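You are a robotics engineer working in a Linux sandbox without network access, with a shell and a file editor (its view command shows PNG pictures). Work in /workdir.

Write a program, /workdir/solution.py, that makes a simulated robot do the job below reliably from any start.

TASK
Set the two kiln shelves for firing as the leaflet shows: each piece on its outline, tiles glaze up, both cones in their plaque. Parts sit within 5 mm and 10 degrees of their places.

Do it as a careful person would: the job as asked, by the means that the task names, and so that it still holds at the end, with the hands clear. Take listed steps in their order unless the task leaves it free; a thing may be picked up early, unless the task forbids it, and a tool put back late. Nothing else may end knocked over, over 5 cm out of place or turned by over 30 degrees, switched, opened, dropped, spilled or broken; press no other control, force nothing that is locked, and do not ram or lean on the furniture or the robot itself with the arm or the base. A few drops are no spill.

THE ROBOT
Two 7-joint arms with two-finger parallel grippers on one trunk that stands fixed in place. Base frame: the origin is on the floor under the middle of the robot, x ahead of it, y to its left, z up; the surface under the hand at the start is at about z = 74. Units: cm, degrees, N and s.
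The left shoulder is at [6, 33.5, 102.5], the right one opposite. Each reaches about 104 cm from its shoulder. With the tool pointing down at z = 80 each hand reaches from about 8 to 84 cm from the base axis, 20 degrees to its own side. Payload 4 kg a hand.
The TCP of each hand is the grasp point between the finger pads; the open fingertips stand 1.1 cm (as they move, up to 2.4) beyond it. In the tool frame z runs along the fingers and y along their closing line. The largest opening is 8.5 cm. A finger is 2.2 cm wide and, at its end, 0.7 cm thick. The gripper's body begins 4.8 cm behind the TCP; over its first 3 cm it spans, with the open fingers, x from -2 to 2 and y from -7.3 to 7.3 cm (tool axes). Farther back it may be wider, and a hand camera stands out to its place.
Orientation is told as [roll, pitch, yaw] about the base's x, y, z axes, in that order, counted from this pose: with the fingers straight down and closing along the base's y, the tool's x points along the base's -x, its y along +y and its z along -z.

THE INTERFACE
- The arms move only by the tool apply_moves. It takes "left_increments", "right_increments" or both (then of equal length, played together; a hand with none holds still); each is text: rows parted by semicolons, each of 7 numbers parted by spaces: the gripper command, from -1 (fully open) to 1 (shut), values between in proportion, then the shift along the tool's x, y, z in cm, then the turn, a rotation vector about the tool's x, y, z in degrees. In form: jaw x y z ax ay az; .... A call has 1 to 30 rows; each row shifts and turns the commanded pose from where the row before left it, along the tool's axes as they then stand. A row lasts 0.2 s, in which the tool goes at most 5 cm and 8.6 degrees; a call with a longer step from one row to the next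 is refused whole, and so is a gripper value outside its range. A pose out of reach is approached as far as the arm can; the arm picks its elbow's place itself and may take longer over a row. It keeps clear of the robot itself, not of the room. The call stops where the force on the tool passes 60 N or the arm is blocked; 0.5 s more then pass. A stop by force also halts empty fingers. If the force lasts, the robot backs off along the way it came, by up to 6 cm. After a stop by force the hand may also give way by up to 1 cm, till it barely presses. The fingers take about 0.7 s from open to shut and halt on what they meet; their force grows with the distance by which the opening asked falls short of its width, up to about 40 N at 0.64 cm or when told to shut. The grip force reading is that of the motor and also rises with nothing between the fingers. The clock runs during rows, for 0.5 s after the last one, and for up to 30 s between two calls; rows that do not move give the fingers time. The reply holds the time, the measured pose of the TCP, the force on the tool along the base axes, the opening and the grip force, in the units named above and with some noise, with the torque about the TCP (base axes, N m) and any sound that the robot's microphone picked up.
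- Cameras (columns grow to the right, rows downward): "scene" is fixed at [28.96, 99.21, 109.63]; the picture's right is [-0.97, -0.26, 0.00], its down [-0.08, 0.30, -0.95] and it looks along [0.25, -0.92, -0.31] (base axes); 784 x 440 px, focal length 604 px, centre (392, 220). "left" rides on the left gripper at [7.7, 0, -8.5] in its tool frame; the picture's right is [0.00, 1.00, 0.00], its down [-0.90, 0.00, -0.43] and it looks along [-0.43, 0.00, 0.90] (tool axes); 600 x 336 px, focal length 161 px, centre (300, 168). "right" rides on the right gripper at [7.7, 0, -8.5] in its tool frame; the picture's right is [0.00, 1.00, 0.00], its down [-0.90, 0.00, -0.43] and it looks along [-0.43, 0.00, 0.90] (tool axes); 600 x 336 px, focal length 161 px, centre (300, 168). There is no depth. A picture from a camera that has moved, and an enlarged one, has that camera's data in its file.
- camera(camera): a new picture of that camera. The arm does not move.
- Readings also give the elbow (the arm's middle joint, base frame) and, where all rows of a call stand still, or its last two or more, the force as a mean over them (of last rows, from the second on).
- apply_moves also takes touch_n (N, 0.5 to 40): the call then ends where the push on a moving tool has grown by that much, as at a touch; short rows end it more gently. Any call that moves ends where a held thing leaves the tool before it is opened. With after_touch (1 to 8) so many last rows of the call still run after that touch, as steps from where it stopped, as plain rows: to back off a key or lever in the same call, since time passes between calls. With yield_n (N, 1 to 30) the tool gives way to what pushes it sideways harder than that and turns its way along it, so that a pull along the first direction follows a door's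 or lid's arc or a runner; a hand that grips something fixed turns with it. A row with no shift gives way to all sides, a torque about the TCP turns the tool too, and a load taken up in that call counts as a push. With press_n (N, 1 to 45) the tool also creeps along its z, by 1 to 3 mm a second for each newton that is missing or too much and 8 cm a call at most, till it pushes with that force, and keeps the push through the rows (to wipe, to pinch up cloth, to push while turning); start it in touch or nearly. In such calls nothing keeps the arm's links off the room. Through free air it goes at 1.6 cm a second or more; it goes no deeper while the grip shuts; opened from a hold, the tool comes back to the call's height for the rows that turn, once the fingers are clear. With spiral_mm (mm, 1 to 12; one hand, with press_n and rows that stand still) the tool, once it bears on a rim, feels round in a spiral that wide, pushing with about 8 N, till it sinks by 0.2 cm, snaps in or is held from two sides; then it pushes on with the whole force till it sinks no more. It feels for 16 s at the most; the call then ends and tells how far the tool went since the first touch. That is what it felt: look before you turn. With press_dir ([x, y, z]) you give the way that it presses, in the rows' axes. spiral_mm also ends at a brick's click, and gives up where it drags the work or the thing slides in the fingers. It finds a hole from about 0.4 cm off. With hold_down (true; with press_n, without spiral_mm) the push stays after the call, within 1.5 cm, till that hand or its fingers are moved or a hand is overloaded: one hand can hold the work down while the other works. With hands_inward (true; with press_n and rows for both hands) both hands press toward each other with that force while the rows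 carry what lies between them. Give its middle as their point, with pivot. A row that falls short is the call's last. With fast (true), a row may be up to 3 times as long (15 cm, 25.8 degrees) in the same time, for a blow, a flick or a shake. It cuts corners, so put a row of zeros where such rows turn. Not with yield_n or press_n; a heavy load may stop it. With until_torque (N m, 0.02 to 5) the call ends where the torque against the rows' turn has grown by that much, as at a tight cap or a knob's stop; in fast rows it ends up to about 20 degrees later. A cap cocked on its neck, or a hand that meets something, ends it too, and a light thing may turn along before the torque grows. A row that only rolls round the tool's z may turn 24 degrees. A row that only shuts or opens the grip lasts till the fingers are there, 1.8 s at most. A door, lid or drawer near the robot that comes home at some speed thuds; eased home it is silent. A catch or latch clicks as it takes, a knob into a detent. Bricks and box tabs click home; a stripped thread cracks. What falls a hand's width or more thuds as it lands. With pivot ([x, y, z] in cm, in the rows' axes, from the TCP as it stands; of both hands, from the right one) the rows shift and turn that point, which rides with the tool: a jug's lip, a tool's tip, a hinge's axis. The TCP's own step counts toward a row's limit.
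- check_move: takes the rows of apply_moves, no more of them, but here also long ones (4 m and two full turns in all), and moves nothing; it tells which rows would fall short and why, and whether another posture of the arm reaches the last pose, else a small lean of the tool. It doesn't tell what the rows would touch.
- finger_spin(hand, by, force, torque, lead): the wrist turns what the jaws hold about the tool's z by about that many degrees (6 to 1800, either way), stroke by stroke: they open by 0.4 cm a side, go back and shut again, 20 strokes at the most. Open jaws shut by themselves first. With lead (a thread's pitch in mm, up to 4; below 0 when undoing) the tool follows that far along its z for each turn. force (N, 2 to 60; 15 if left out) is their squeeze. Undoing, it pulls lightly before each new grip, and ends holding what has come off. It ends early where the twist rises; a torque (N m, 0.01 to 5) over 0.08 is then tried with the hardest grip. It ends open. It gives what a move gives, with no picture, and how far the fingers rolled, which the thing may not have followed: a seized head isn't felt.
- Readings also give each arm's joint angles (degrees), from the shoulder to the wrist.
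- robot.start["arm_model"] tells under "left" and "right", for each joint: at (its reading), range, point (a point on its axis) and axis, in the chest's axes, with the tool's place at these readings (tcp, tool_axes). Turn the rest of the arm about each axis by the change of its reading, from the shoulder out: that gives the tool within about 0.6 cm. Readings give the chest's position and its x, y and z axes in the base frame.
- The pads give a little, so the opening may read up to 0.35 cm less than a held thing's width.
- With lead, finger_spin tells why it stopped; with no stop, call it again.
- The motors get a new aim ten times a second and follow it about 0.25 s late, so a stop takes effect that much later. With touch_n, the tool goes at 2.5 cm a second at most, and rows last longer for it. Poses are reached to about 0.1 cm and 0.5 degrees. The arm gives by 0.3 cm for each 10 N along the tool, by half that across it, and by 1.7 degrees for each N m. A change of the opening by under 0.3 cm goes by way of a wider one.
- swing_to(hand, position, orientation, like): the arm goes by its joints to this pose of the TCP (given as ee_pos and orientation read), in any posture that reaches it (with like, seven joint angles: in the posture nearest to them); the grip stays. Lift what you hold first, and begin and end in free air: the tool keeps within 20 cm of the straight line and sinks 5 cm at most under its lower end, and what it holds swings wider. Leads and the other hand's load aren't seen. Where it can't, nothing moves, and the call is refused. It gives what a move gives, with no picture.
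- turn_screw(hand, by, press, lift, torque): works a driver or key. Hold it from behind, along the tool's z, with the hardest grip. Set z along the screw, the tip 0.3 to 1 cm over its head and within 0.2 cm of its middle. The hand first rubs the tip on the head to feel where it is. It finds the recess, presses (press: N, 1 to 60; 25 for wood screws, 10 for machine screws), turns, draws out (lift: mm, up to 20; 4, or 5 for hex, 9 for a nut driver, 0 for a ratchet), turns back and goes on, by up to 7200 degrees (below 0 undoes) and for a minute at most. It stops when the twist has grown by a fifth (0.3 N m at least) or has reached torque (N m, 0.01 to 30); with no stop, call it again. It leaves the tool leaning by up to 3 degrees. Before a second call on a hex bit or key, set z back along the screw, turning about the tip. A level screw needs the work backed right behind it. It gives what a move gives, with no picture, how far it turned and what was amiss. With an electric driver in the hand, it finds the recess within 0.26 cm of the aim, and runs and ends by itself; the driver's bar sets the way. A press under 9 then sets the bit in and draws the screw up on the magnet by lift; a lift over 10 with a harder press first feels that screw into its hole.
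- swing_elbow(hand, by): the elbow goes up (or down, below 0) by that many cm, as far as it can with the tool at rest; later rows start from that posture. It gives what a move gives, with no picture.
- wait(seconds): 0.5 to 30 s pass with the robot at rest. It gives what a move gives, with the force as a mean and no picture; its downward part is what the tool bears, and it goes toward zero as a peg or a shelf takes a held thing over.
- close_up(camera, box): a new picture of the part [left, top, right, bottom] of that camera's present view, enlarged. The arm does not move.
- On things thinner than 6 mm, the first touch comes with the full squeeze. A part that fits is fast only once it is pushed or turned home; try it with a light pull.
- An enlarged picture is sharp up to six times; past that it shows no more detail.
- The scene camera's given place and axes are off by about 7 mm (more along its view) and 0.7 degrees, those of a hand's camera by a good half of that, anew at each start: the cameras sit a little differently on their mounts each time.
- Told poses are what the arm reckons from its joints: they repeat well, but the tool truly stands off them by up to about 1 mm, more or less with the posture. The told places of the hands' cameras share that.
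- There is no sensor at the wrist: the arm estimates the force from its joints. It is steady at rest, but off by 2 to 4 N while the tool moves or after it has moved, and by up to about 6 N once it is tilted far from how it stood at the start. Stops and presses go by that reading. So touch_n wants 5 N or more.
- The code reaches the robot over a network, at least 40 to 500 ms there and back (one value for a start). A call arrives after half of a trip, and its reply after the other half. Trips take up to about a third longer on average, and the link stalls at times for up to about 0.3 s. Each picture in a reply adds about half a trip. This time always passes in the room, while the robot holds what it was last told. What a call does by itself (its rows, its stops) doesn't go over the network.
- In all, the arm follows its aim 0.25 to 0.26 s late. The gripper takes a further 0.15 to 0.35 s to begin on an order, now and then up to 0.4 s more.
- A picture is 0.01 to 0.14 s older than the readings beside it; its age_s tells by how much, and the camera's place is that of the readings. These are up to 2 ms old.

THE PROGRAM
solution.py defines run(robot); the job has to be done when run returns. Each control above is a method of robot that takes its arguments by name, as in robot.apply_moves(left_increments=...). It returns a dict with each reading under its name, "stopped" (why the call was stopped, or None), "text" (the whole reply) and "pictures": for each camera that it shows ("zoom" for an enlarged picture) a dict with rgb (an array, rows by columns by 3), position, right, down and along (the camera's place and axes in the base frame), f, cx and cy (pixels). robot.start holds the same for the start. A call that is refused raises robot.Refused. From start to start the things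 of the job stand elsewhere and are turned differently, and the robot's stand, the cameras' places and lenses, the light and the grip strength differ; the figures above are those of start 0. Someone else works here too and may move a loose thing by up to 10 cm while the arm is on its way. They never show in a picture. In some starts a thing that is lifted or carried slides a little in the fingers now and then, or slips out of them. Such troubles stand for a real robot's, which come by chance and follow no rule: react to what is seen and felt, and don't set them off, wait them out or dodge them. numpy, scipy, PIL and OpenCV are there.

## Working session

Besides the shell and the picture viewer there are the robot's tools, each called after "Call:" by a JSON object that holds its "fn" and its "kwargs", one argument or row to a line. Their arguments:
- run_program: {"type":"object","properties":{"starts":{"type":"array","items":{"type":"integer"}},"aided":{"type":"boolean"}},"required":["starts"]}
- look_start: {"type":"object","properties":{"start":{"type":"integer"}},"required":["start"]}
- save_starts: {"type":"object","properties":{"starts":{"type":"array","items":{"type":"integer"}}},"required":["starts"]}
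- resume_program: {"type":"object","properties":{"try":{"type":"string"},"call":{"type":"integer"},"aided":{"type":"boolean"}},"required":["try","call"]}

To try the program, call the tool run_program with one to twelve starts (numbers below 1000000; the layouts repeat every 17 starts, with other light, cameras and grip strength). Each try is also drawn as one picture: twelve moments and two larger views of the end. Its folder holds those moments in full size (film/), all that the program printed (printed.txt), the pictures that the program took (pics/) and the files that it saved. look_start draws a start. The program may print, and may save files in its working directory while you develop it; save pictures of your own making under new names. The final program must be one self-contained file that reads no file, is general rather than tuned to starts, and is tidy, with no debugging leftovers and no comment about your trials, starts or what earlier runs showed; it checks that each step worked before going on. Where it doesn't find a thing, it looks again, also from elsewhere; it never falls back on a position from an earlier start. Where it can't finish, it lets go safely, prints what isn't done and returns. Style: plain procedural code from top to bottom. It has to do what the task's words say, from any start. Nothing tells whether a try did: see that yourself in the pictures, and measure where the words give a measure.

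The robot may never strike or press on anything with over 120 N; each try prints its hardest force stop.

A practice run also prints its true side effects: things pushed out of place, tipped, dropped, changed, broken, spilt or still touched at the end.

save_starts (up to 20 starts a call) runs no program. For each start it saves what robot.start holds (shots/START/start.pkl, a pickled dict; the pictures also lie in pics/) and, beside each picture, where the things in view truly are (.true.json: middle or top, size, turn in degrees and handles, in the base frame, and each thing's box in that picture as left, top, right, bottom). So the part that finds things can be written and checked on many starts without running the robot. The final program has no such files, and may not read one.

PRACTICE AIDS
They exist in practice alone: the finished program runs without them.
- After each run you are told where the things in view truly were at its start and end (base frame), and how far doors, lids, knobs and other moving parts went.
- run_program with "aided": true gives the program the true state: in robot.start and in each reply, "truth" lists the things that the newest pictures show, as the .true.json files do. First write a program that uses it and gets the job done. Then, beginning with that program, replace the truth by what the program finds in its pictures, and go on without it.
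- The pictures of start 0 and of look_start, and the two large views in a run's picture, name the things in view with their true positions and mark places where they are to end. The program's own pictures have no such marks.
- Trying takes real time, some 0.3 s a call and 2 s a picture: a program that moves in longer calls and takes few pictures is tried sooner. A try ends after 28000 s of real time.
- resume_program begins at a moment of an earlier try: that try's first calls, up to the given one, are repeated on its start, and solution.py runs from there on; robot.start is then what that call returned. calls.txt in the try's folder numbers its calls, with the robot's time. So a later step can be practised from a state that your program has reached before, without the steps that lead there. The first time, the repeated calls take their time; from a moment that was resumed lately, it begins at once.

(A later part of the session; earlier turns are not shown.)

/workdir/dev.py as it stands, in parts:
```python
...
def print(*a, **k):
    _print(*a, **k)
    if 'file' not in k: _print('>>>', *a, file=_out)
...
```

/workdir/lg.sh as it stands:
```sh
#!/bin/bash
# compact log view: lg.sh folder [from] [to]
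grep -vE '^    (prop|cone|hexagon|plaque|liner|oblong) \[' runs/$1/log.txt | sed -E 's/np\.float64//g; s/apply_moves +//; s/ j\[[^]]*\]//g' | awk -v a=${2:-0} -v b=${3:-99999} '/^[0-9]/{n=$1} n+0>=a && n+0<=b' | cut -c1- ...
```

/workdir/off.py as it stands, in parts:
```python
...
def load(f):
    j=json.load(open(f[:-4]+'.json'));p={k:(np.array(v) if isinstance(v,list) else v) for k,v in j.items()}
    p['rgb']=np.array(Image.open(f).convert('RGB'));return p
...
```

Call:
{"fn": "run_program", "kwargs": {
  "starts": [0,1,2,3,4,5,6,7],
  "aided": true
}}

```text
start 0: the program ran to its end; ended at 230 s after 110 calls; force stops 0; side effects: none; picture: runs/031_start0/film.png
truly, at the start (base frame, cm): bottom shelf middle [58.0, -14.5, 75.1], turned -89.0 degrees; upper shelf middle [49.9, 23.0, 78.2], turned -67.0 degrees; small hexagon middle [40.5, -23.6, 74.5], turned -2.0 degrees; small hexagon middle [69.3, -55.6, 74.5], turned 91.0 degrees; small hexagon middle [75.9, -27.3, 74.5], turned -124.0 degrees; small hexagon middle [45.8, -35.8, 74.5], turned -137.0 degrees; small hexagon middle [44.0, -45.9, 74.5], turned 149.0 degrees; small hexagon middle [60.3, -41.5, 74.5], turned 56.0 degrees; small hexagon middle [70.8, -46.4, 74.5], turned 178.0 degrees; small hexagon middle [87.4, -44.4, 74.5], turned 101.0 degrees; shelf prop middle [68.7, -37.6, 76.5], turned 119.0 degrees; shelf prop middle [75.1, -0.7, 76.5], turned -137.0 degrees; shelf prop middle [74.5, -17.0, 76.5], turned -29.0 degrees; shelf prop middle [70.5, 6.8, 76.5], turned -159.0 degrees; small oblong middle [75.1, 46.4, 74.5], turned 95.0 degrees; short liner middle [80.7, 36.8, 74.5], turned -92.0 degrees
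truly, at the end (base frame, cm): bottom shelf middle [58.0, -14.5, 75.1], turned -89.0 degrees; upper shelf middle [49.9, 23.0, 78.2], turned -67.0 degrees; small hexagon middle [40.5, -23.6, 74.5], turned -2.0 degrees; small hexagon middle [69.3, -55.6, 74.5], turned 91.0 degrees; small hexagon middle [75.9, -27.3, 74.5], turned -124.0 degrees; small hexagon middle [45.8, -35.8, 74.5], turned -137.0 degrees; small hexagon middle [44.0, -45.9, 74.5], turned 149.0 degrees; small hexagon middle [60.3, -41.5, 74.5], turned 56.0 degrees; small hexagon middle [70.8, -46.4, 74.5], turned 178.0 degrees; shelf prop middle [68.7, -37.6, 76.5], turned 119.0 degrees; small oblong middle [75.1, 46.4, 74.5], turned 95.0 degrees; short liner middle [80.7, 36.8, 74.5], turned -92.0 degrees; witness cone middle [44.3, 43.3, 77.1], turned -142.0 degrees; small oblong middle [71.1, 18.9, 74.5], turned -48.0 degrees; short liner middle [69.4, 30.8, 74.5], turned 166.0 degrees; witness cone middle [41.3, -17.0, 75.4], turned -61.0 degrees

start 1: the program ran to its end; ended at 93 s after 43 calls; force stops 0; side effects: none; picture: runs/031_start1/film.png
truly, at the start (base frame, cm): bottom shelf middle [53.7, -11.0, 75.1], turned 54.0 degrees; upper shelf middle [51.6, 22.1, 78.2], turned -65.0 degrees; small hexagon middle [51.1, -41.9, 74.5], turned -78.0 degrees; small hexagon middle [59.0, -36.4, 74.5], turned -81.0 degrees; small hexagon middle [68.0, -38.6, 74.5], turned -104.0 degrees; small hexagon middle [35.2, -36.1, 74.5], turned -1.0 degrees; small hexagon middle [44.6, -51.1, 74.5], turned 122.0 degrees; small hexagon middle [62.2, -48.8, 74.5], turned 27.0 degrees; small hexagon middle [82.8, -44.7, 74.5], turned -85.0 degrees; small hexagon middle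 [79.1, -34.7, 74.5], turned 43.0 degrees; shelf prop middle [76.0, -8.5, 76.5], turned 1.0 degrees; shelf prop middle [85.3, -26.7, 76.5], turned 66.0 degrees; shelf prop middle [69.7, 14.5, 76.5], turned -109.0 degrees; shelf prop middle [70.9, 22.6, 76.5], turned 120.0 degrees; small oblong middle [71.7, 29.7, 74.5], turned 173.0 degrees; short liner middle [74.8, 14.0, 74.5], turned -82.0 degrees
truly, at the end (base frame, cm): bottom shelf middle [53.7, -11.0, 75.1], turned 54.0 degrees; upper shelf middle [51.6, 22.1, 78.2], turned -65.0 degrees; small hexagon middle [51.1, -41.9, 74.5], turned -78.0 degrees; small hexagon middle [59.0, -36.4, 74.5], turned -81.0 degrees; small hexagon middle [68.0, -38.6, 74.5], turned -104.0 degrees; small hexagon middle [35.2, -36.1, 74.5], turned -1.0 degrees; small hexagon middle [44.6, -51.1, 74.5], turned 122.0 degrees; small hexagon middle [62.2, -48.8, 74.5], turned 27.0 degrees; small hexagon middle [82.8, -44.7, 74.5], turned -85.0 degrees; small hexagon middle [79.1, -34.7, 74.5], turned 43.0 degrees; shelf prop middle [76.7, -0.8, 76.5], turned 4.0 degrees; shelf prop middle [85.3, -26.7, 76.5], turned 66.0 degrees; shelf prop middle [69.7, 14.5, 76.5], turned -109.0 degrees; shelf prop middle [70.9, 22.6, 76.5], turned 120.0 degrees; small oblong middle [71.7, 29.7, 74.5], turned 173.0 degrees; short liner middle [74.8, 14.0, 74.5], turned -82.0 degrees

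start 2: the program ran to its end; ended at 315 s after 130 calls; force stops 0; side effects: none; picture: runs/031_start2/film.png
truly, at the start (base frame, cm): bottom shelf middle [51.4, -5.8, 75.1], turned 2.0 degrees; upper shelf middle [51.0, 33.6, 78.2], turned -83.0 degrees; small hexagon middle [51.7, -27.2, 74.5], turned 0.0 degrees; small hexagon middle [61.2, -44.5, 74.5], turned -150.0 degrees; small hexagon middle [41.6, -25.5, 74.5], turned -4.0 degrees; small hexagon middle [49.1, -38.9, 74.5], turned -39.0 degrees; small hexagon middle [85.3, -37.4, 74.5], turned 17.0 degrees; small hexagon middle [63.1, -28.4, 74.5], turned -97.0 degrees; small hexagon middle [86.4, -15.4, 74.5], turned -98.0 degrees; small hexagon middle [76.5, -25.6, 74.5], turned -87.0 degrees; shelf prop middle [71.8, 2.3, 76.5], turned -114.0 degrees; shelf prop middle [61.8, 11.8, 76.5], turned 133.0 degrees; shelf prop middle [71.5, -13.8, 76.5], turned 158.0 degrees; shelf prop middle [42.8, 12.5, 76.5], turned 125.0 degrees; small oblong middle [67.0, 22.7, 74.5], turned 126.0 degrees; short liner middle [76.3, 28.6, 74.5], turned -89.0 degrees
truly, at the end (base frame, cm): bottom shelf middle [51.4, -5.8, 75.1], turned 2.0 degrees; upper shelf middle [51.0, 33.6, 78.2], turned -83.0 degrees; small hexagon middle [43.1, -12.2, 76.7], turned 48.0 degrees; small hexagon middle [61.2, -44.5, 74.5], turned -150.0 degrees; small hexagon middle [41.6, -25.5, 74.5], turned -4.0 degrees; small hexagon middle [49.1, -38.9, 74.5], turned -39.0 degrees; small hexagon middle [85.3, -37.4, 74.5], turned 17.0 degrees; small hexagon middle [63.1, -28.4, 74.5], turned -97.0 degrees; small hexagon middle [86.4, -15.4, 74.5], turned -98.0 degrees; small hexagon middle [76.5, -25.6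, 74.5], turned -87.0 degrees; shelf prop middle [71.8, 2.3, 76.5], turned -114.0 degrees; shelf prop middle [61.8, 11.8, 76.5], turned 133.0 degrees; shelf prop middle [71.5, -13.8, 76.5], turned 158.0 degrees; shelf prop middle [42.8, 12.5, 76.5], turned 125.0 degrees; small oblong middle [67.0, 22.7, 74.5], turned 126.0 degrees; short liner middle [76.3, 28.6, 74.5], turned -89.0 degrees
The hexagon was not where the fingers closed; looking again.

start 3: the program ran to its end; ended at 322 s after 125 calls; force stops 0; side effects: none; picture: runs/031_start3/film.png
truly, at the start (base frame, cm): bottom shelf middle [43.2, -9.3, 75.1], turned 52.0 degrees; upper shelf middle [52.8, 20.9, 78.2], turned -89.0 degrees; small hexagon middle [56.3, -39.3, 74.5], turned -58.0 degrees; small hexagon middle [71.8, -55.8, 74.5], turned -97.0 degrees; small hexagon middle [91.9, -30.8, 74.5], turned -89.0 degrees; small hexagon middle [49.9, -48.2, 74.5], turned -156.0 degrees; small hexagon middle [42.6, -35.4, 74.5], turned -113.0 degrees; small hexagon middle [66.4, -43.3, 74.5], turned 25.0 degrees; small hexagon middle [72.0, -33.5, 74.5], turned -47.0 degrees; small hexagon middle [87.1, -41.6, 74.5], turned 32.0 degrees; shelf prop middle [67.1, 3.1, 76.5], turned 19.0 degrees; shelf prop middle [65.3, -15.0, 76.5], turned -31.0 degrees; shelf prop middle [65.4, 21.9, 76.5], turned -83.0 degrees; shelf prop middle [65.0, -8.1, 76.5], turned -106.0 degrees; small oblong middle [31.9, 17.0, 74.5], turned 129.0 degrees; short liner middle [70.3, 13.8, 74.5], turned 61.0 degrees
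truly, at the end (base frame, cm): bottom shelf middle [43.2, -9.3, 75.1], turned 52.0 degrees; upper shelf middle [52.8, 20.9, 78.2], turned -89.0 degrees; small hexagon middle [56.3, -39.3, 74.5], turned -58.0 degrees; small hexagon middle [71.8, -55.8, 74.5], turned -97.0 degrees; small hexagon middle [91.9, -30.8, 74.5], turned -89.0 degrees; small hexagon middle [49.9, -48.2, 74.5], turned -156.0 degrees; small hexagon middle [42.6, -35.4, 74.5], turned -113.0 degrees; small hexagon middle [66.4, -43.3, 74.5], turned 25.0 degrees; small hexagon middle [72.0, -33.5, 74.5], turned -47.0 degrees; small hexagon middle [87.1, -41.6, 74.5], turned 32.0 degrees; shelf prop middle [32.7, 33.0, 76.5], turned -120.0 degrees; shelf prop middle [65.3, -15.0, 76.5], turned -31.0 degrees; shelf prop middle [65.4, 21.9, 76.5], turned -83.0 degrees; shelf prop middle [65.0, -8.1, 76.5], turned -106.0 degrees; small oblong middle [31.9, 17.0, 74.5], turned 129.0 degrees; short liner middle [70.3, 13.8, 74.5], turned 61.0 degrees

start 4: the program ran to its end; ended at 233 s after 96 calls; force stops 0; side effects: none; picture: runs/031_start4/film.png
truly, at the start (base frame, cm): bottom shelf middle [45.9, -15.1, 75.1], turned 127.0 degrees; upper shelf middle [62.6, 16.9, 78.2], turned -89.0 degrees; small hexagon middle [55.7, -42.3, 74.5], turned -113.0 degrees; small hexagon middle [62.1, -51.6, 74.5], turned 59.0 degrees; small hexagon middle [75.1, -47.7, 74.5], turned 34.0 degrees; small hexagon middle [44.4, -41.0, 74.5], turned 114.0 degrees; small hexagon middle [48.8, -53.7, 74.5], turned -8.0 degrees; small hexagon middle [97.1, -27.5, 74.5], turned -139.0 degrees; small hexagon middle [78.8, -31.1, 74.5], turned -4.0 degrees; small hexagon middle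 [74.3, -57.7, 74.5], turned -155.0 degrees; shelf prop middle [68.7, -30.2, 76.5], turned -145.0 degrees; shelf prop middle [79.4, -20.0, 76.5], turned -42.0 degrees; shelf prop middle [76.0, -1.8, 76.5], turned -159.0 degrees; shelf prop middle [67.1, -22.2, 76.5], turned 174.0 degrees; small oblong middle [68.8, -2.4, 74.5], turned -99.0 degrees; short liner middle [74.3, 13.7, 74.5], turned -67.0 degrees
truly, at the end (base frame, cm): bottom shelf middle [45.9, -15.1, 75.1], turned 127.0 degrees; upper shelf middle [62.6, 16.9, 78.2], turned -89.0 degrees; small hexagon middle [55.7, -42.3, 74.5], turned -113.0 degrees; small hexagon middle [62.1, -51.6, 74.5], turned 59.0 degrees; small hexagon middle [75.1, -47.7, 74.5], turned 34.0 degrees; small hexagon middle [44.4, -41.0, 74.5], turned 114.0 degrees; small hexagon middle [48.8, -53.7, 74.5], turned -8.0 degrees; small hexagon middle [97.1, -27.5, 74.5], turned -139.0 degrees; small hexagon middle [78.8, -31.1, 74.5], turned -4.0 degrees; small hexagon middle [74.3, -57.7, 74.5], turned -155.0 degrees; shelf prop middle [68.7, -30.2, 76.5], turned -145.0 degrees; shelf prop middle [79.4, -20.0, 76.5], turned -42.0 degrees; shelf prop middle [76.0, -1.8, 76.5], turned -159.0 degrees; shelf prop middle [67.1, -22.2, 76.5], turned 174.0 degrees; small oblong middle [68.8, -2.4, 74.5], turned -99.0 degrees; short liner middle [74.3, 13.7, 74.5], turned -67.0 degrees
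The cone was not where the fingers closed; looking again.

start 5: the program ran to its end; ended at 295 s after 127 calls; force stops 0; side effects: none; picture: runs/031_start5/film.png
truly, at the start (base frame, cm): bottom shelf middle [58.3, -20.0, 75.1], turned -90.0 degrees; upper shelf middle [55.5, 12.2, 78.2], turned -90.0 degrees; small hexagon middle [37.4, -26.0, 74.5], turned 104.0 degrees; small hexagon middle [50.0, -51.5, 74.5], turned -137.0 degrees; small hexagon middle [28.9, -47.4, 74.5], turned -103.0 degrees; small hexagon middle [78.0, -33.7, 74.5], turned -95.0 degrees; small hexagon middle [67.4, -61.5, 74.5], turned -172.0 degrees; small hexagon middle [41.0, -41.4, 74.5], turned -173.0 degrees; small hexagon middle [66.8, -41.4, 74.5], turned -164.0 degrees; small hexagon middle [92.5, -35.8, 74.5], turned 156.0 degrees; shelf prop middle [76.3, -12.8, 76.5], turned -108.0 degrees; shelf prop middle [54.9, -42.4, 76.5], turned -5.0 degrees; shelf prop middle [36.0, -4.8, 76.5], turned -141.0 degrees; shelf prop middle [66.7, -0.8, 76.5], turned 69.0 degrees; small oblong middle [72.0, 12.5, 74.5], turned -24.0 degrees; short liner middle [73.5, 26.1, 74.5], turned -87.0 degrees
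truly, at the end (base frame, cm): bottom shelf middle [58.3, -20.0, 75.1], turned -90.0 degrees; upper shelf middle [55.5, 12.2, 78.2], turned -90.0 degrees; small hexagon middle [37.4, -26.0, 74.5], turned 104.0 degrees; small hexagon middle [50.0, -51.5, 74.5], turned -137.0 degrees; small hexagon middle [28.9, -47.4, 74.5], turned -103.0 degrees; small hexagon middle [78.0, -33.7, 74.5], turned -95.0 degrees; small hexagon middle [67.4, -61.5, 74.5], turned -172.0 degrees; small hexagon middle [41.0, -41.4, 74.5], turned -173.0 degrees; small hexagon middle [66.8, -41.4, 74.5], turned -164.0 degrees; small hexagon middle [92.5, -35.8, 74.5], turned 156.0 degrees; shelf prop middle [40.1, 3.2, 76.5], turned 120.0 degrees; shelf prop middle [54.9, -42.4, 76.5], turned -5.0 degrees; shelf prop middle [36.0, -4.8, 76.5], turned -141.0 degrees; shelf prop middle [66.7, -0.8, 76.5], turned 69.0 degrees; small oblong middle [72.0, 12.5, 74.5], turned -24.0 degrees; short liner middle [73.5, 26.1, 74.5], turned -87.0 degrees

start 6: the program ran to its end; ended at 284 s after 139 calls; force stops 0; side effects: none; picture: runs/031_start6/film.png
truly, at the start (base frame, cm): bottom shelf middle [58.3, -20.0, 75.1], turned -90.0 degrees; upper shelf middle [56.0, 19.8, 78.2], turned -87.0 degrees; small hexagon middle [39.0, -26.3, 74.5], turned -37.0 degrees; small hexagon middle [64.9, -41.0, 74.5], turned -105.0 degrees; small hexagon middle [39.6, -36.7, 74.5], turned 49.0 degrees; small hexagon middle [53.9, -55.1, 74.5], turned -46.0 degrees; small hexagon middle [39.0, -47.2, 74.5], turned -124.0 degrees; small hexagon middle [79.8, -46.0, 74.5], turned 93.0 degrees; small hexagon middle [88.4, -33.8, 74.5], turned -172.0 degrees; small hexagon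 middle [74.7, -27.1, 74.5], turned 55.0 degrees; shelf prop middle [70.0, -51.4, 76.5], turned -179.0 degrees; shelf prop middle [74.4, -5.6, 76.5], turned 64.0 degrees; shelf prop middle [54.0, 1.3, 76.5], turned 175.0 degrees; shelf prop middle [71.8, 0.4, 76.5], turned -91.0 degrees; small oblong middle [72.0, 21.1, 74.5], turned 8.0 degrees; short liner middle [74.2, 8.7, 74.5], turned -80.0 degrees
truly, at the end (base frame, cm): bottom shelf middle [58.3, -20.0, 75.1], turned -90.0 degrees; upper shelf middle [56.0, 19.8, 78.2], turned -87.0 degrees; small hexagon middle [39.0, -26.3, 74.5], turned -37.0 degrees; small hexagon middle [64.9, -41.0, 74.5], turned -105.0 degrees; small hexagon middle [32.7, 12.4, 74.5], turned 120.0 degrees; small hexagon middle [53.9, -55.1, 74.5], turned -46.0 degrees; small hexagon middle [39.0, -47.2, 74.5], turned -124.0 degrees; small hexagon middle [79.8, -46.0, 74.5], turned 93.0 degrees; small hexagon middle [88.4, -33.8, 74.5], turned -172.0 degrees; small hexagon middle [74.7, -27.1, 74.5], turned 55.0 degrees; shelf prop middle [70.0, -51.4, 76.5], turned -179.0 degrees; shelf prop middle [74.4, -5.6, 76.5], turned 64.0 degrees; shelf prop middle [54.0, 1.3, 76.5], turned 175.0 degrees; shelf prop middle [71.8, 0.4, 76.5], turned -91.0 degrees; small oblong middle [72.0, 21.1, 74.5], turned 8.0 degrees; short liner middle [74.2, 8.7, 74.5], turned -80.0 degrees

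start 7: the program ran to its end; ended at 151 s after 75 calls; force stops 0; side effects: none; picture: runs/031_start7/film.png
truly, at the start (base frame, cm): bottom shelf middle [46.4, -23.7, 75.1], turned -8.0 degrees; upper shelf middle [57.4, 10.9, 78.2], turned -87.0 degrees; small hexagon middle [41.9, -46.4, 74.5], turned 129.0 degrees; small hexagon middle [54.7, -42.0, 74.5], turned -27.0 degrees; small hexagon middle [86.2, -43.9, 74.5], turned -51.0 degrees; small hexagon middle [66.2, -54.3, 74.5], turned 45.0 degrees; small hexagon middle [50.6, -66.5, 74.5], turned -22.0 degrees; small hexagon middle [83.6, -54.9, 74.5], turned 160.0 degrees; small hexagon middle [75.1, -42.4, 74.5], turned 163.0 degrees; small hexagon middle [56.3, -56.5, 74.5], turned 80.0 degrees; shelf prop middle [66.5, -23.2, 76.5], turned -147.0 degrees; shelf prop middle [74.8, -10.3, 76.5], turned 168.0 degrees; shelf prop middle [66.2, -40.9, 76.5], turned -56.0 degrees; shelf prop middle [45.0, -5.6, 76.5], turned -55.0 degrees; small oblong middle [61.0, -2.5, 74.5], turned -6.0 degrees; short liner middle [84.8, 20.9, 74.5], turned 34.0 degrees
truly, at the end (base frame, cm): bottom shelf middle [46.4, -23.7, 75.1], turned -8.0 degrees; upper shelf middle [57.4, 10.9, 78.2], turned -87.0 degrees; small hexagon middle [41.9, -46.4, 74.5], turned 129.0 degrees; small hexagon middle [54.7, -42.0, 74.5], turned -27.0 degrees; small hexagon middle [86.2, -43.9, 74.5], turned -51.0 degrees; small hexagon middle [66.2, -54.3, 74.5], turned 45.0 degrees; small hexagon middle [50.6, -66.5, 74.5], turned -22.0 degrees; small hexagon middle [83.6, -54.9, 74.5], turned 160.0 degrees; small hexagon middle [75.1, -42.4, 74.5], turned 163.0 degrees; small hexagon middle [56.3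, -56.5, 74.5], turned 80.0 degrees; shelf prop middle [66.5, -23.2, 76.5], turned -147.0 degrees; shelf prop middle [34.0, -0.1, 76.5], turned 180.0 degrees; shelf prop middle [66.2, -40.9, 76.5], turned -56.0 degrees; shelf prop middle [45.0, -5.6, 76.5], turned -55.0 degrees; small oblong middle [61.0, -2.5, 74.5], turned -6.0 degrees; short liner middle [84.8, 20.9, 74.5], turned 34.0 degrees
```

```bash
cd /workdir; cat > ex.sh <<'EOF'
#!/bin/bash
for d in "$@"; do echo "== $d"; sed 's/np.float64//g' runs/$d/log.txt | awk '/^[0-9]/{n=$1} /^>>>|DROP|RESULT|EST|TRUE|stray|handover|rake plan|stopped in|out of reach|self|robot/{print n": "substr($0,1,190)}'; done
EOF
chmod +x ex.sh; ./ex.sh 031_start{0,1,2,3,4,5,6,7}
```

```text
== 031_start0
37: NO DROP liner
48: DROPPED cone [34.   0.  77.9]
59:     stray cone [33.34 -1.03 75.16] back up 89 False 0.72 0.45
59:    EST [33.34 -1.03 75.16] 89
65: 65 apply_moves  134.7 left n17 [32.87, -11.73, 78.31] [0.2, 51.2, -147.5] gap 2.20 F[1.0, -0.1, -0.4] j[95, 64, 22, 77, 28, 67, -131]  ['left hand out of reach, approached as far as the arm 
82:     stray cone [3.397e+01 1.000e-02 7.537e+01] back up 90 True 0.91 0.6
88: 88 apply_moves  184.5 right n17 [32.86, 11.91, 78.35] [-0.2, 52.6, 147.8] gap 2.20 F[0.7, 0.2, -1.9] j[95, 65, 22, 76, 29, 68, -131]  ['right hand out of reach, approached as far as the arm 
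104:     stray cone [ 33.95 -12.08  75.37] front up 90 True 0.66 0.6
108: RESULT cone astray 0 missing True
== 031_start1
37: NO DROP oblong
42: NO DROP prop
== 031_start2
47: DROPPED hexagon [34.  21.  79.4]
60:     stray hexagon [34.03 22.45 74.45] upside down 180 True 0.95 0.99
60:    EST [34.03 22.45 74.45] 180
60:    TRUE {'name': 'small hexagon', 'centre': [34.0, 22.4, 74.5], 'size': [5.9, 5.1, 1.0], 'yaw': -90.0, 'tilt': 180, 'foot_top_z': [74.0, 75.0]}
60:   handover plan 0.33s right [-0.5, 0.9, -1.4, -60.0, -45.0, -180.0] [-1.1, 0.0, 2.4, 0.0, 45.0, 0.0] 28.1 []
60:   handover plan 0.31s right [-0.5, 0.9, -1.4, -60.0, -45.0, -180.0] [-1.1, 0.0, 2.4, 0.0, 45.0, 0.0] 28.1 []
62: 62 apply_moves  148.0 right n23 [33.3, 22.2, 92.02] [-0.1, 44.6, 151.0] gap 6.52 F[1.3, 1.9, -1.6] j[91, 60, 23, 49, 23, 87, -110]  ['right hand out of reach, approached as far as the arm ca
62:   handover plan 0.53s right [-0.6, 1.1, -1.2, -60.0, -58.0, -180.0] [0.4, 0.7, 2.5, -120.0, 32.0, -0.0] 31.0 []
62:   handover plan 0.55s right [-0.6, 1.1, -1.2, -60.0, -58.0, -180.0] [0.4, 0.7, 2.5, -120.0, 32.0, -0.0] 31.0 []
63: 63 apply_moves  151.2 right n7 [33.24, 22.33, 91.96] [0.1, 44.9, 150.8] gap 6.52 F[2.0, 1.2, 0.5] j[91, 61, 23, 48, 23, 88, -110]  ['right hand out of reach, approached as far as the arm can
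68: >>> The hexagon was not where the fingers closed; looking again.
82:     stray hexagon [39.03 16.96 74.45] upside down 180 True 0.89 0.98
82:   handover plan 0.29s right [0.5, 0.9, -1.4, -120.0, -45.0, -180.0] [-0.5, 0.9, 2.4, -60.0, 45.0, 0.0] 27.5 []
82:   handover plan 0.28s right [0.5, 0.9, -1.4, -120.0, -45.0, -180.0] [-0.5, 0.9, 2.4, -60.0, 45.0, 0.0] 27.5 []
86:   handover plan 0.28s right [0.5, 0.9, -1.4, -120.0, -45.0, -180.0] [-0.5, 0.9, 2.4, -60.0, 45.0, 0.0] 27.5 []
98: 98 apply_moves  241.8 left n30 [46.08, -9.3, 94.75] [-25.7, -12.0, -119.1] gap 5.08 F[0.3, 0.9, -0.2] j[37, 67, -11, 17, -7, 118, -104]  ['left hand out of reach, approached as far as the ar
99: 99 apply_moves  242.8 left n26 [45.76, -9.64, 94.31] [-24.7, -11.2, -122.4] gap 5.08 F[-0.3, 1.2, 1.0] j[37, 68, -19, 18, 1, 118, -103]  ['left hand out of reach, approached as far as the ar
101: 101 apply_moves  245.8 left n3 [45.58, -9.57, 95.32] [-24.1, -11.0, -122.5] gap 5.68 F[0.1, 0.4, -0.2] j[37, 66, -19, 19, 1, 117, -103]  ['left hand out of reach, approached as far as the ar
102: 102 apply_moves  247.6 left n19 [45.45, -9.48, 96.21] [-24.0, -11.0, -122.5] gap 5.68 F[0.1, 0.3, -1.4] j[38, 66, -19, 18, 1, 118, -104]  ['left hand out of reach, approached as far as the a
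105: RESULT hexagon astray 0 missing False
110: 110 apply_moves  270.6 left n27 [92.97, 43.56, 83.56] [-0.2, 44.8, 142.9] gap 3.60 F[-1.2, 0.0, 1.0] j[-20, 87, -39, 4, 0, 66, 63]  ['left hand out of reach, approached as far as the arm can
114: DROPPED cone [34.  33.  77.8]
129:     stray cone [93.74 43.9  74.89] upright 0 True 0.9 0.58
129: RESULT cone astray 0 missing False
== 031_start3
37: NO DROP plaque
47: DROPPED prop [34.  33.  78.1]
59:     stray prop [33.06 31.31 75.35] back up 90 True 0.78 0.6
59:    EST [33.06 31.31 75.35] 90
59:    TRUE {'name': 'shelf prop', 'centre': [33.0, 31.3, 75.4], 'size': [2.8, 2.8, 5.1], 'yaw': 151.0, 'tilt': 90, 'foot_top_z': [74.0, 76.8]}
81: 81 apply_moves  206.9 right n28 [28.1, 20.17, 82.19] [-0.1, 30.1, 151.7] gap 2.79 F[-0.2, -1.7, -0.3] j[93, 57, 23, 68, 11, 66, -112]  ["right hand out of reach, approached as far as the arm
99:     stray prop [34.1  33.08 75.35] back up 90 True 0.83 0.58
106: 106 apply_moves  272.6 right n19 [32.87, 32.88, 79.65] [0.2, -32.5, -8.3] gap 2.79 F[0.8, -1.1, -1.5] j[81, 70, -1, 40, 35, 73, 79]  ['right hand out of reach, approached as far as the arm c
107: 107 apply_moves  274.5 right n30 [32.91, 32.94, 80.26] [0.2, -32.5, -8.3] gap 2.79 F[-1.1, -0.7, -1.9] j[81, 70, -1, 40, 35, 73, 79]  ['right hand out of reach, approached as far as the arm 
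108: 108 apply_moves  276.7 right n26 [32.88, 32.71, 79.85] [0.3, -23.3, -28.9] gap 2.79 F[-0.9, -2.1, -1.1] j[77, 85, -3, 2, 26, 99, 76]  ['right hand out of reach, approached as far as the arm 
110: 110 apply_moves  281.7 right n3 [32.76, 32.51, 84.1] [0.7, -23.4, -28.9] gap 3.40 F[0.0, -0.9, -0.6] j[77, 81, 2, 2, 21, 102, 78]  ['right hand out of reach, approached as far as the arm can
124:     stray prop [32.69 32.98 76.53] upright 0 True 0.78 0.39
124: RESULT prop astray 0 missing False
== 031_start4
38: NO DROP liner
48: DROPPED cone [34.   6.  77.8]
59:     stray cone [33.49  4.31 75.31] back up 90 True 0.83 0.62
59:    EST [33.49  4.31 75.31] 90
65: >>> The cone was not where the fingers closed; looking again.
81:     stray cone [33.89 -2.11 75.31] back up 90 True 0.96 0.54
94: RESULT cone astray 0 missing False
== 031_start5
47: DROPPED oblong [34.  42.  80.1]
59:     stray oblong [33.06 43.42 74.39] upside down 180 True 0.83 1.05
59:    EST [33.06 43.42 74.39] 180
59:   handover plan 0.27s right [3.2, 0.0, -1.3, 180.0, -52.0, -180.0] [-1.4, -0.0, 2.5, 180.0, 22.0, 0.0] 27.4 []
59:   handover plan 0.28s right [3.2, 0.0, -1.3, 180.0, -52.0, -180.0] [-1.4, -0.0, 2.5, 180.0, 22.0, 0.0] 27.4 []
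63:   handover plan 0.27s right [3.2, 0.0, -1.3, 180.0, -52.0, -180.0] [-1.4, -0.0, 2.5, 180.0, 22.0, 0.0] 27.4 []
90:     stray oblong [33.91 11.98 74.39] upright 0 True 0.87 0.95
90: RESULT oblong astray 0 missing False
99: DROPPED prop [ 37.  -15.   77.9]
111:     stray prop [ 36.47 -13.51  75.22] back up 90 True 0.89 0.63
111:    EST [ 36.47 -13.51  75.22] 90
111:    TRUE {'name': 'shelf prop', 'centre': [36.5, -13.5, 75.4], 'size': [2.8, 2.8, 5.1], 'yaw': 31.0, 'tilt': 90, 'foot_top_z': [74.0, 76.8]}
125: RESULT prop astray 0 missing False
== 031_start6
47: DROPPED hexagon [34.  18.  79.4]
60:     stray hexagon [32.65 15.36 76.49] right up 90 True 0.93 0.4
60:    EST [32.65 15.36 76.49] 90
60:    TRUE {'name': 'small hexagon', 'centre': [32.7, 15.4, 76.5], 'size': [5.9, 5.1, 1.0], 'yaw': -179.0, 'tilt': 90, 'foot_top_z': [72.7, 80.4]}
60:   rake plan 0.22s ('right', [32.7, 15.5, 81.8, 60.0, -0.0, 0.0], [3.5, -6.1, 0.0], 0.3, None, (66.5), [])
64:   rake plan 0.25s ('right', [33.0, 15.5, 81.8, 60.0, -0.0, 0.0], [-0.0, -7.0, 0.0], 0.3, None, (60.0), [])
67: 67 apply_moves  146.4 right n3 [32.98, 15.55, 81.49] [0.0, 0.0, -120.3] gap 0.20 F[-0.9, -1.4, 4.3] j[54, 47, -12, 80, 11, 53, -9] stopped in row 3 (right hand): the force on the tool change
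81:     stray hexagon [32.65 12.41 74.48] upright 0 True 0.97 0.93
81: RESULT hexagon astray 0 missing False
90: DROPPED cone [ 34.  -15.   77.9]
101:     stray cone [ 33.13 -13.5   75.35] front up 90 True 0.95 0.52
101:    EST [ 33.13 -13.5   75.35] 90
107: 107 apply_moves  226.7 right n19 [32.68, 19.93, 81.36] [0.1, 48.4, 173.6] gap 2.21 F[-0.4, 0.2, -0.2] j[93, 57, 13, 83, 48, 55, -126]  ['right hand out of reach, approached as far as the arm
123:     stray cone [ 33.84 -15.12  75.35] front up 90 True 0.97 0.52
135: 135 apply_moves  281.2 left n3 [32.97, -15.66, 78.64] [-0.2, -44.8, 30.4] gap 2.75 F[1.9, -3.0, 2.1] j[61, 72, -48, 70, 79, 99, 30]  ['left hand out of reach, approached as far as the arm ca
137: RESULT cone astray 0 missing False
138: 138 swing_elbow  282.8  ['left hand out of reach, approached as far as the arm can: row 1']
139: 139 apply_moves  283.7 left n29 [32.85, -15.61, 78.67] [-0.1, -44.8, 30.3] gap 2.75 F[1.3, -3.7, 1.6] j[62, 71, -45, 70, 76, 97, 31]  ['left hand out of reach, approached as far as the arm c
== 031_start7
38: NO DROP plaque
46: DROPPED prop [34.  0. 78.]
60:     stray prop [33.16  1.63 75.42] left up 90 False 0.91 0.66
60:    EST [33.16  1.63 75.42] 90
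60:    TRUE {'name': 'shelf prop', 'centre': [33.1, 1.6, 75.4], 'size': [2.8, 2.8, 5.1], 'yaw': 30.0, 'tilt': 90, 'foot_top_z': [74.0, 76.8]}
74: RESULT prop astray 0 missing False
```

```bash
cd /workdir; grep -h "out of reach" runs/031_start*/log.txt | sed -E 's/F\[[^]]*\]//; s/apply_moves//; s/hand out of reach, approached as far as the arm can//' | cut -c1-330; python3 - <<'EOF'
import pickle,glob
s=pickle.load(open(glob.glob('/workdir/shots/*/start.pkl')[0],'rb'))
m=s['arm_model']
for h in ('left','right'):
    print(h)
    for k,v in m[h].items():
        if isinstance(v,list) and isinstance(v[0],dict):
            for j in v: print('  ',j)
        else: print('  ',k,v)
EOF
```

```text
65   134.7 left n17 [32.87, -11.73, 78.31] [0.2, 51.2, -147.5] gap 2.20  j[95, 64, 22, 77, 28, 67, -131]  ['left : row 15 (row 15: the arm would meet the other arm; short by 1.0 cm and 7.0 degrees)']
88   184.5 right n17 [32.86, 11.91, 78.35] [-0.2, 52.6, 147.8] gap 2.20  j[95, 65, 22, 76, 29, 68, -131]  ['right : row 15 (row 15: the arm would meet the other arm; short by 0.9 cm and 6.0 degrees)']
62   148.0 right n23 [33.3, 22.2, 92.02] [-0.1, 44.6, 151.0] gap 6.52  j[91, 60, 23, 49, 23, 87, -110]  ['right : row 20 (row 20: the arm would meet the other arm; short by 0.8 cm and 0.0 degrees)']
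63   151.2 right n7 [33.24, 22.33, 91.96] [0.1, 44.9, 150.8] gap 6.52  j[91, 61, 23, 48, 23, 88, -110]  ['right : row 3 (row 3: the arm would meet the other arm; short by 0.4 cm and 6.0 degrees)']
98   241.8 left n30 [46.08, -9.3, 94.75] [-25.7, -12.0, -119.1] gap 5.08  j[37, 67, -11, 17, -7, 118, -104]  ['left : row 15 (row 15: joint 6 at its end (1 is at the shoulder); short by 1.4 cm and 8.0 degrees)']
99   242.8 left n26 [45.76, -9.64, 94.31] [-24.7, -11.2, -122.4] gap 5.08  j[37, 68, -19, 18, 1, 118, -103]  ['left : row 1 (row 1: joint 6 at its end (1 is at the shoulder); short by 0.7 cm and 4.0 degrees)']
101   245.8 left n3 [45.58, -9.57, 95.32] [-24.1, -11.0, -122.5] gap 5.68  j[37, 66, -19, 19, 1, 117, -103]  ['left : row 1 (row 1: joint 6 at its end (1 is at the shoulder); short by 2.3 cm and 0.0 degrees)']
102   247.6 left n19 [45.45, -9.48, 96.21] [-24.0, -11.0, -122.5] gap 5.68  j[38, 66, -19, 18, 1, 118, -104]  ['left : row 1 (row 1: joint 6 at its end (1 is at the shoulder); short by 1.8 cm and 0.0 degrees)']
110   270.6 left n27 [92.97, 43.56, 83.56] [-0.2, 44.8, 142.9] gap 3.60  j[-20, 87, -39, 4, 0, 66, 63]  ['left : row 7 (row 7: joint 4 at its end (1 is at the shoulder); short by 0.2 cm and 4.0 degrees)']
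81   206.9 right n28 [28.1, 20.17, 82.19] [-0.1, 30.1, 151.7] gap 2.79  j[93, 57, 23, 68, 11, 66, -112]  ["right : row 19 (row 19: the arm would meet the robot's body; short by 0.0 cm and 7.0 degrees)"]
106   272.6 right n19 [32.87, 32.88, 79.65] [0.2, -32.5, -8.3] gap 2.79  j[81, 70, -1, 40, 35, 73, 79]  ['right : row 16 (row 16: the arm would meet the other arm; short by 0.1 cm and 7.0 degrees)']
107   274.5 right n30 [32.91, 32.94, 80.26] [0.2, -32.5, -8.3] gap 2.79  j[81, 70, -1, 40, 35, 73, 79]  ['right : row 1 (row 1: the arm would meet the other arm; short by 2.4 cm and 0.0 degrees)']
108   276.7 right n26 [32.88, 32.71, 79.85] [0.3, -23.3, -28.9] gap 2.79  j[77, 85, -3, 2, 26, 99, 76]  ['right : row 4 (row 4: joint 4 at its end (1 is at the shoulder); short by 0.2 cm and 6.0 degrees)']
110   281.7 right n3 [32.76, 32.51, 84.1] [0.7, -23.4, -28.9] gap 3.40  j[77, 81, 2, 2, 21, 102, 78]  ['right : row 2 (row 2: joint 4 at its end (1 is at the shoulder); short by 2.2 cm and 0.0 degrees)']
107   226.7 right n19 [32.68, 19.93, 81.36] [0.1, 48.4, 173.6] gap 2.21  j[93, 57, 13, 83, 48, 55, -126]  ['right : row 16 (row 16: the arm would meet the other arm; short by 1.5 cm and 4.0 degrees)']
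135   281.2 left n3 [32.97, -15.66, 78.64] [-0.2, -44.8, 30.4] gap 2.75  j[61, 72, -48, 70, 79, 99, 30]  ['left : row 1 (row 1: the arm would meet the other arm; short by 1.5 cm and 0.0 degrees)']
138 swing_elbow  282.8  ['left : row 1']
139   283.7 left n29 [32.85, -15.61, 78.67] [-0.1, -44.8, 30.3] gap 2.75  j[62, 71, -45, 70, 76, 97, 31]  ['left : row 1 (row 1: the arm would meet the other arm; short by 3.9 cm and 0.0 degrees)']
left
   at [-13.31, 23.04, -33.82, 92.56, 13.53, 68.52, 156.58]
   range [[-175.0, 175.0], [-126.0, 126.0], [-175.0, 175.0], [2.0, 145.0], [-175.0, 175.0], [-117.0, 117.0], [-175.0, 175.0]]
   point [[6.0, 33.0, -12.84], [5.88, 33.52, 0.0], [13.74, 36.04, 19.36], [21.56, 37.34, 38.86], [39.17, 29.06, 31.37], [48.21, 25.13, 27.49], [48.21, 25.11, 10.74]]
   axis [[0.0, 0.0, -1.0], [-0.2302, 0.9731, 0.0], [0.3809, 0.0901, 0.9202], [0.3071, 0.9264, -0.2179], [0.8542, -0.3693, -0.366], [0.3967, 0.9179, -0.0002], [0.0001, -0.0003, -1.0]]
   slides [False, False, False, False, False, False, False]
   tcp [48.21, 25.1, -3.46]
   tool_axes [[-1.0, -0.0009, -0.0001], [-0.0009, 1.0, -0.0003], [0.0001, -0.0003, -1.0]]
right
   at [-26.51, 31.99, -65.91, 82.7, 29.08, 83.81, 140.92]
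   range [[-175.0, 175.0], [-126.0, 126.0], [-175.0, 175.0], [2.0, 145.0], [-175.0, 175.0], [-117.0, 117.0], [-175.0, 175.0]]
   point [[6.0, -33.0, -12.84], [5.76, -33.48, 0.0], [15.45, -39.03, 17.84], [25.1, -43.55, 35.99], [40.86, -30.03, 34.08], [49.02, -23.37, 32.95], [49.02, -23.34, 16.21]]
   axis [[0.0, 0.0, 1.0], [0.4464, 0.8948, 0.0], [-0.4741, 0.2365, -0.8481], [-0.5107, 0.7108, 0.4837], [-0.7717, -0.6269, 0.1066], [-0.6305, 0.7762, 0.0004], [-0.0007, -0.0011, 1.0]]
   slides [False, False, False, False, False, False, False]
   tcp [49.03, -23.33, 2.0]
   tool_axes [[-1.0, -0.0001, -0.0007], [-0.0001, 1.0, 0.0011], [0.0007, 0.0011, -1.0]]
```

```bash
cd /workdir; ./lg.sh 031_start2 86 105 200; echo; ./lg.sh 031_start4 59 68 200;  ./lg.sh 031_start4 81 95 200; echo; ./lg.sh 031_start0 88 108 160; echo; ./lg.sh 031_start5 63 80 200
```

```text
86 close_up right   
    measure hexagon [38.96 16.78 74.96] [0.19 0.15 1.  ]
  plan 0.03s hexagon 1 None
  handover plan 0.28s right [0.5, 0.9, -1.4, -120.0, -45.0, -180.0] [-0.5, 0.9, 2.4, -60.0, 45.0, 0.0] 27.5 []
87 206.9 right n6 [38.1, 17.35, 76.4] [-0.3, 45.1, 148.2] gap 6.52 F[1.9, 2.5, 0.1]  
88 208.8 right n3 [38.1, 17.36, 76.43] [-0.3, 45.1, 148.2] gap 5.08 F[1.7, 2.5, 0.0]  
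89 213.9 right n21 [52.07, 0.02, 95.86] [-39.1, -37.8, 143.1] gap 5.08 F[-0.4, -1.7, -2.9]  
90 close_up right   
    gain 0.19
    in hand hexagon [ 0.06 -0.05 -0.01 -0.    0.   -0.02] 0.82 1.49
91 220.9 left n25 [51.31, 16.93, 99.89] [-39.6, -37.7, -36.6] gap 6.08 F[0.0, 0.3, -0.8]  
92 222.2 left n3 [51.23, 8.94, 99.89] [-39.5, -37.7, -36.7] gap 6.08 F[0.8, 1.2, -1.0]  
93 225.8 left n3 [51.24, 3.76, 95.9] [-39.5, -37.7, -36.7] gap 6.08 F[0.7, 1.2, 0.0]  
94 227.5 left n3 [51.29, 3.9, 95.88] [-39.4, -37.6, -36.5] gap 5.12 F[3.1, 0.1, -0.8]  
95 229.3 right n3 [52.07, -0.01, 95.91] [-39.1, -37.9, 143.2] gap 6.08 F[-1.1, -1.4, -2.1]  
96 231.5 right n7 [52.04, -13.18, 99.88] [-39.3, -37.8, 143.1] gap 6.08 F[0.5, -1.5, -1.3]  
97 235.2 right n15 [44.88, -62.0, 97.89] [0.0, -0.3, -180.0] gap 6.08 F[0.3, -0.5, -1.8]  
98 241.8 left n30 [46.08, -9.3, 94.75] [-25.7, -12.0, -119.1] gap 5.08 F[0.3, 0.9, -0.2]  ['left hand out of reach, approached as far as the arm can: row 15 (row 15: joint 6 at its end (1 is at the sh
99 242.8 left n26 [45.76, -9.64, 94.31] [-24.7, -11.2, -122.4] gap 5.08 F[-0.3, 1.2, 1.0]  ['left hand out of reach, approached as far as the arm can: row 1 (row 1: joint 6 at its end (1 is at the sho
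100 244.8 left n3 [45.76, -9.66, 94.3] [-24.7, -11.2, -122.4] gap 5.68 F[-0.4, 1.3, 0.4]  ['heard: thud']
101 245.8 left n3 [45.58, -9.57, 95.32] [-24.1, -11.0, -122.5] gap 5.68 F[0.1, 0.4, -0.2]  ['left hand out of reach, approached as far as the arm can: row 1 (row 1: joint 6 at its end (1 is at the sho
102 247.6 left n19 [45.45, -9.48, 96.21] [-24.0, -11.0, -122.5] gap 5.68 F[0.1, 0.3, -1.4]  ['left hand out of reach, approached as far as the arm can: row 1 (row 1: joint 6 at its end (1 is at the sh
103 swing_to  255.6  
104 259.0 right n10 [32.96, -38.8, 92.2] [0.1, 0.0, 169.1] gap 8.48 F[0.1, 0.2, -0.7]  
105 camera right   
RESULT hexagon astray 0 missing False

59 close_up left   
    stray cone [33.49  4.31 75.31] back up 90 True 0.83 0.62
   EST [33.49  4.31 75.31] 90
  plan 0.07s cone 1 ('right', [33.0, 3.5, 75.3], [-1.5, 0.0, 2.5, 0.0, 58.0, 0.0], 1.4, [34.0, 6.0, 73.9], (15.2), [])
  plan 0.06s cone 1 ('right', [33.0, 3.5, 75.3], [-1.5, 0.0, 2.5, 0.0, 58.0, 0.0], 1.4, [34.0, 6.0, 73.9], (15.2), [])
60 140.9 left n19 [44.94, 62.0, 97.78] [0.0, -0.2, 179.8] gap 8.48 F[-1.1, -0.9, 0.0]  
61 146.8 right n20 [34.21, 5.67, 83.21] [0.1, -32.2, -118.8] gap 3.67 F[-1.0, -2.4, 1.9]  
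62 camera right   
63 close_up right   
    measure cone [32.98  3.29 75.31] [0.18 0.15 0.99]
  plan 0.06s cone 1 ('right', [33.0, 3.3, 75.3], [-1.5, 0.0, 2.5, 0.0, 58.0, 0.0], 1.4, [34.0, 6.0, 73.9], (11.9), [])
64 152.0 right n6 [34.22, 5.51, 76.76] [0.1, -32.1, -118.8] gap 3.67 F[-0.7, -1.1, 1.3]  
65 154.0 right n3 [34.22, 5.5, 76.77] [0.1, -32.1, -118.8] gap 0.95 F[-0.3, -1.6, 1.1]  
>>> The cone was not where the fingers closed; looking again.
66 155.9 right n3 [34.22, 5.5, 76.77] [0.1, -32.1, -118.8] gap 2.75 F[-0.3, -1.8, 0.9]  
67 157.4 right n3 [34.24, 5.51, 83.3] [0.1, -32.0, -118.8] gap 2.75 F[0.0, -3.1, -0.8]  
68 162.7 right n22 [45.07, -62.07, 97.77] [-0.3, -0.1, -179.8] gap 2.75 F[-0.7, -1.4, -0.4]  
81 close_up right   
    stray cone [33.89 -2.11 75.31] back up 90 True 0.96 0.54
  plan 0.07s cone 1 ('right', [33.4, -3.0, 75.3], [-1.5, 0.0, 2.5, 0.0, 58.0, 0.0], 0.6, [34.0, 6.0, 73.9], (19.2), [])
  plan 0.07s cone 1 ('right', [33.4, -3.0, 75.3], [-1.5, 0.0, 2.5, 0.0, 58.0, 0.0], 0.6, [34.0, 6.0, 73.9], (19.2), [])
82 196.6 right n11 [34.59, -0.74, 83.22] [0.0, -31.9, -117.3] gap 3.60 F[-1.7, -2.1, 2.2]  
83 camera right   
84 close_up right   
    measure cone [33.46 -2.92 75.31] [0.05 0.08 0.98]
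  plan 0.08s cone 1 ('right', [33.5, -2.9, 75.3], [-1.5, 0.0, 2.5, 0.0, 58.0, 0.0], 0.6, [34.0, 6.0, 73.9], (16.8), [])
85 202.0 right n6 [34.58, -0.71, 76.69] [0.0, -31.9, -117.3] gap 2.81 F[0.0, -2.5, 1.7]  
86 203.8 right n3 [34.59, -0.7, 76.71] [0.0, -31.9, -117.3] gap 2.19 F[-0.3, -2.9, 1.3]  
87 210.7 right n22 [32.77, 6.72, 78.27] [0.1, 57.9, 150.0] gap 2.19 F[-3.3, -1.5, 0.4]  
88 close_up right   
    gain -0.02
    in hand cone [-0.06 -0.08 -0.   -0.   -0.03  0.11] 0.84 1.61
89 213.2 right n2 [32.76, 6.72, 77.64] [0.1, 57.9, 150.1] gap 2.19 F[-3.2, -1.0, 0.2]  
90 215.0 right n5 [32.78, 6.69, 76.49] [0.1, 57.9, 150.1] gap 2.19 F[-0.8, -1.5, -1.4]  
    lowered to [ 0.02 -0.03  0.02]
91 217.1 right n3 [32.78, 6.7, 76.5] [0.4, 58.4, 150.3] gap 2.81 F[-0.7, -1.3, -2.2]  
92 218.5 right n3 [32.8, 6.66, 83.01] [0.4, 58.0, 150.3] gap 2.81 F[-1.0, 0.9, -2.1]  
93 camera right   
    measure cone [33.95  6.04 73.92] [0.07 0.55 0.93]
94 close_up right   
    cone turns [(0.97), (0.26), (0.71), (0.32)]
    measure cone [33.93  6.06 73.92] [0.   0.02 0.97]
RESULT cone astray 0 missing False
95 225.4 right n22 [45.03, -61.96, 98.0] [-0.1, 0.0, 179.9] gap 2.81 F[-2.5, -0.3, -0.8]  

88 184.5 right n17 [32.86, 11.91, 78.35] [-0.2, 52.6, 147.8] gap 2.20 F[0.7, 0.2, -1.9]  ['right hand out of reach, approached as far as the arm can: row 15 (ro
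89 189.2 right n19 [35.38, -11.29, 78.8] [-0.2, -32.1, -149.7] gap 2.20 F[2.2, 0.5, -0.8]  
90 190.6 right n1 [35.41, -11.23, 76.85] [-0.1, -32.1, -149.7] gap 2.20 F[1.1, -1.5, 1.5]  
91 192.2 right n3 [35.41, -11.24, 76.74] [-0.1, -32.1, -149.7] gap 2.76 F[2.1, -1.1, 0.2]  
92 193.4 right n3 [35.4, -11.23, 83.28] [-0.1, -32.0, -149.7] gap 2.76 F[0.7, 1.1, -1.1]  
93 swing_elbow  195.0  
94 197.6 right n10 [32.45, -13.13, 92.29] [0.1, 0.0, -142.5] gap 8.53 F[2.8, 1.3, -0.9]  
95 camera right   
96 199.8 right n7 [28.13, -6.18, 87.09] [0.0, -0.1, -129.1] gap 8.53 F[1.7, -0.5, 0.3]  
97 camera right   
98 close_up right   
99 202.2 right n7 [25.89, -18.41, 87.01] [-0.1, 0.2, -142.9] gap 8.53 F[1.4, -0.3, -1.6]  
100 camera right   
101 close_up right   
102 204.7 right n7 [38.31, -19.63, 87.06] [0.1, 0.0, -156.7] gap 8.53 F[2.4, 1.2, -0.2]  
103 camera right   
104 close_up right   
    stray cone [ 33.95 -12.08  75.37] front up 90 True 0.66 0.6
  plan 0.11s cone 1 ('left', [33.1, -12.5, 75.4], [1.3, 0.0, 2.9, 0.0, -45.0, 0.0], 1.4, [34.0, -12.0, 74.0], (13.6), [])
  plan 0.11s cone 1 ('left', [33.1, -12.5, 75.4], [1.3, 0.0, 2.9, 0.0, -45.0, 0.0], 1.4, [34.0, -12.0, 74.0], (13.6), [])
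105 214.6 right n15 [44.94, -62.11, 97.92] [0.0, -0.2, 180.0] gap 8.53 F[0.5, 0.7, -1.5]  
106 221.2 left n26 [35.71, -11.27, 83.2] [-0.2, 44.9, 29.0] gap 3.64 F[0.5, 1.8, 0.1]  
107 camera left   
    measure hexagon [ 40.4  -23.68  73.99] [0.13 0.82 0.94]
108 close_up left   
    measure cone [ 33.04 -12.48  75.37] [0.1  0.39 0.01]
    measure cone [ 32.9  -12.77  75.37] [0.31 3.04 0.05]
RESULT cone astray 0 missing True

63 close_up right   
    measure oblong [33.05 43.45 74.9 ] [0.03 0.25 1.  ]
  plan 0.02s oblong 1 None
  handover plan 0.27s right [3.2, 0.0, -1.3, 180.0, -52.0, -180.0] [-1.4, -0.0, 2.5, 180.0, 22.0, 0.0] 27.4 []
64 149.0 right n6 [34.59, 40.67, 76.18] [-0.1, 51.9, -60.1] gap 6.51 F[0.6, 1.0, -0.1]  
65 151.0 right n3 [34.58, 40.66, 76.22] [-0.1, 51.9, -60.1] gap 5.08 F[0.0, 0.0, 0.4]  
66 158.4 right n30 [47.69, 10.15, 95.87] [0.0, -26.7, 142.6] gap 5.08 F[0.9, 0.1, -2.2]  
67 161.2 right n10 [52.04, 0.05, 95.86] [0.1, -53.1, 89.9] gap 5.08 F[0.9, 0.5, -3.4]  
68 close_up right   
    in hand oblong [-0.02  0.02  0.01  0.    0.   -0.07] 0.99 1.91
69 166.7 left n18 [52.07, 18.04, 96.4] [0.0, -52.8, -90.1] gap 6.12 F[0.1, -2.5, 0.8]  
70 168.1 left n3 [52.06, 10.06, 96.33] [0.1, -52.8, -90.3] gap 6.12 F[0.6, -1.4, 1.6]  
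71 171.7 left n3 [52.01, 4.87, 92.39] [0.0, -52.8, -90.2] gap 6.12 F[0.0, -1.0, 1.4]  
72 173.5 left n3 [52.1, 4.86, 92.41] [0.1, -52.8, -89.8] gap 5.08 F[1.9, -1.1, 0.9]  
73 175.3 right n3 [52.01, 0.07, 95.82] [0.3, -53.1, 89.8] gap 6.12 F[1.4, 0.7, -0.5]  
74 177.6 right n7 [51.99, -13.21, 99.76] [0.0, -53.1, 89.9] gap 6.12 F[1.1, 1.1, -0.8]  
75 182.0 right n18 [44.98, -61.98, 97.9] [0.2, 0.1, 180.0] gap 6.12 F[0.6, 0.1, -0.9]  
76 186.3 left n17 [34.73, 13.24, 78.3] [0.1, 22.0, -119.9] gap 5.08 F[-0.9, 0.1, -1.2]  
77 187.9 left n1 [34.72, 13.22, 76.47] [0.2, 22.1, -119.8] gap 5.08 F[-1.4, -0.8, 1.7]  
78 189.8 left n3 [34.73, 13.22, 76.34] [0.2, 22.1, -119.8] gap 5.73 F[-1.5, 0.3, -1.9]  
79 191.2 left n3 [34.69, 13.23, 82.89] [0.0, 22.0, -120.0] gap 5.73 F[-0.5, 0.9, -1.3]  
80 195.9 left n19 [33.3, 12.59, 92.14] [0.1, 0.0, 142.5] gap 8.51 F[-0.3, 0.0, -0.3]  
```

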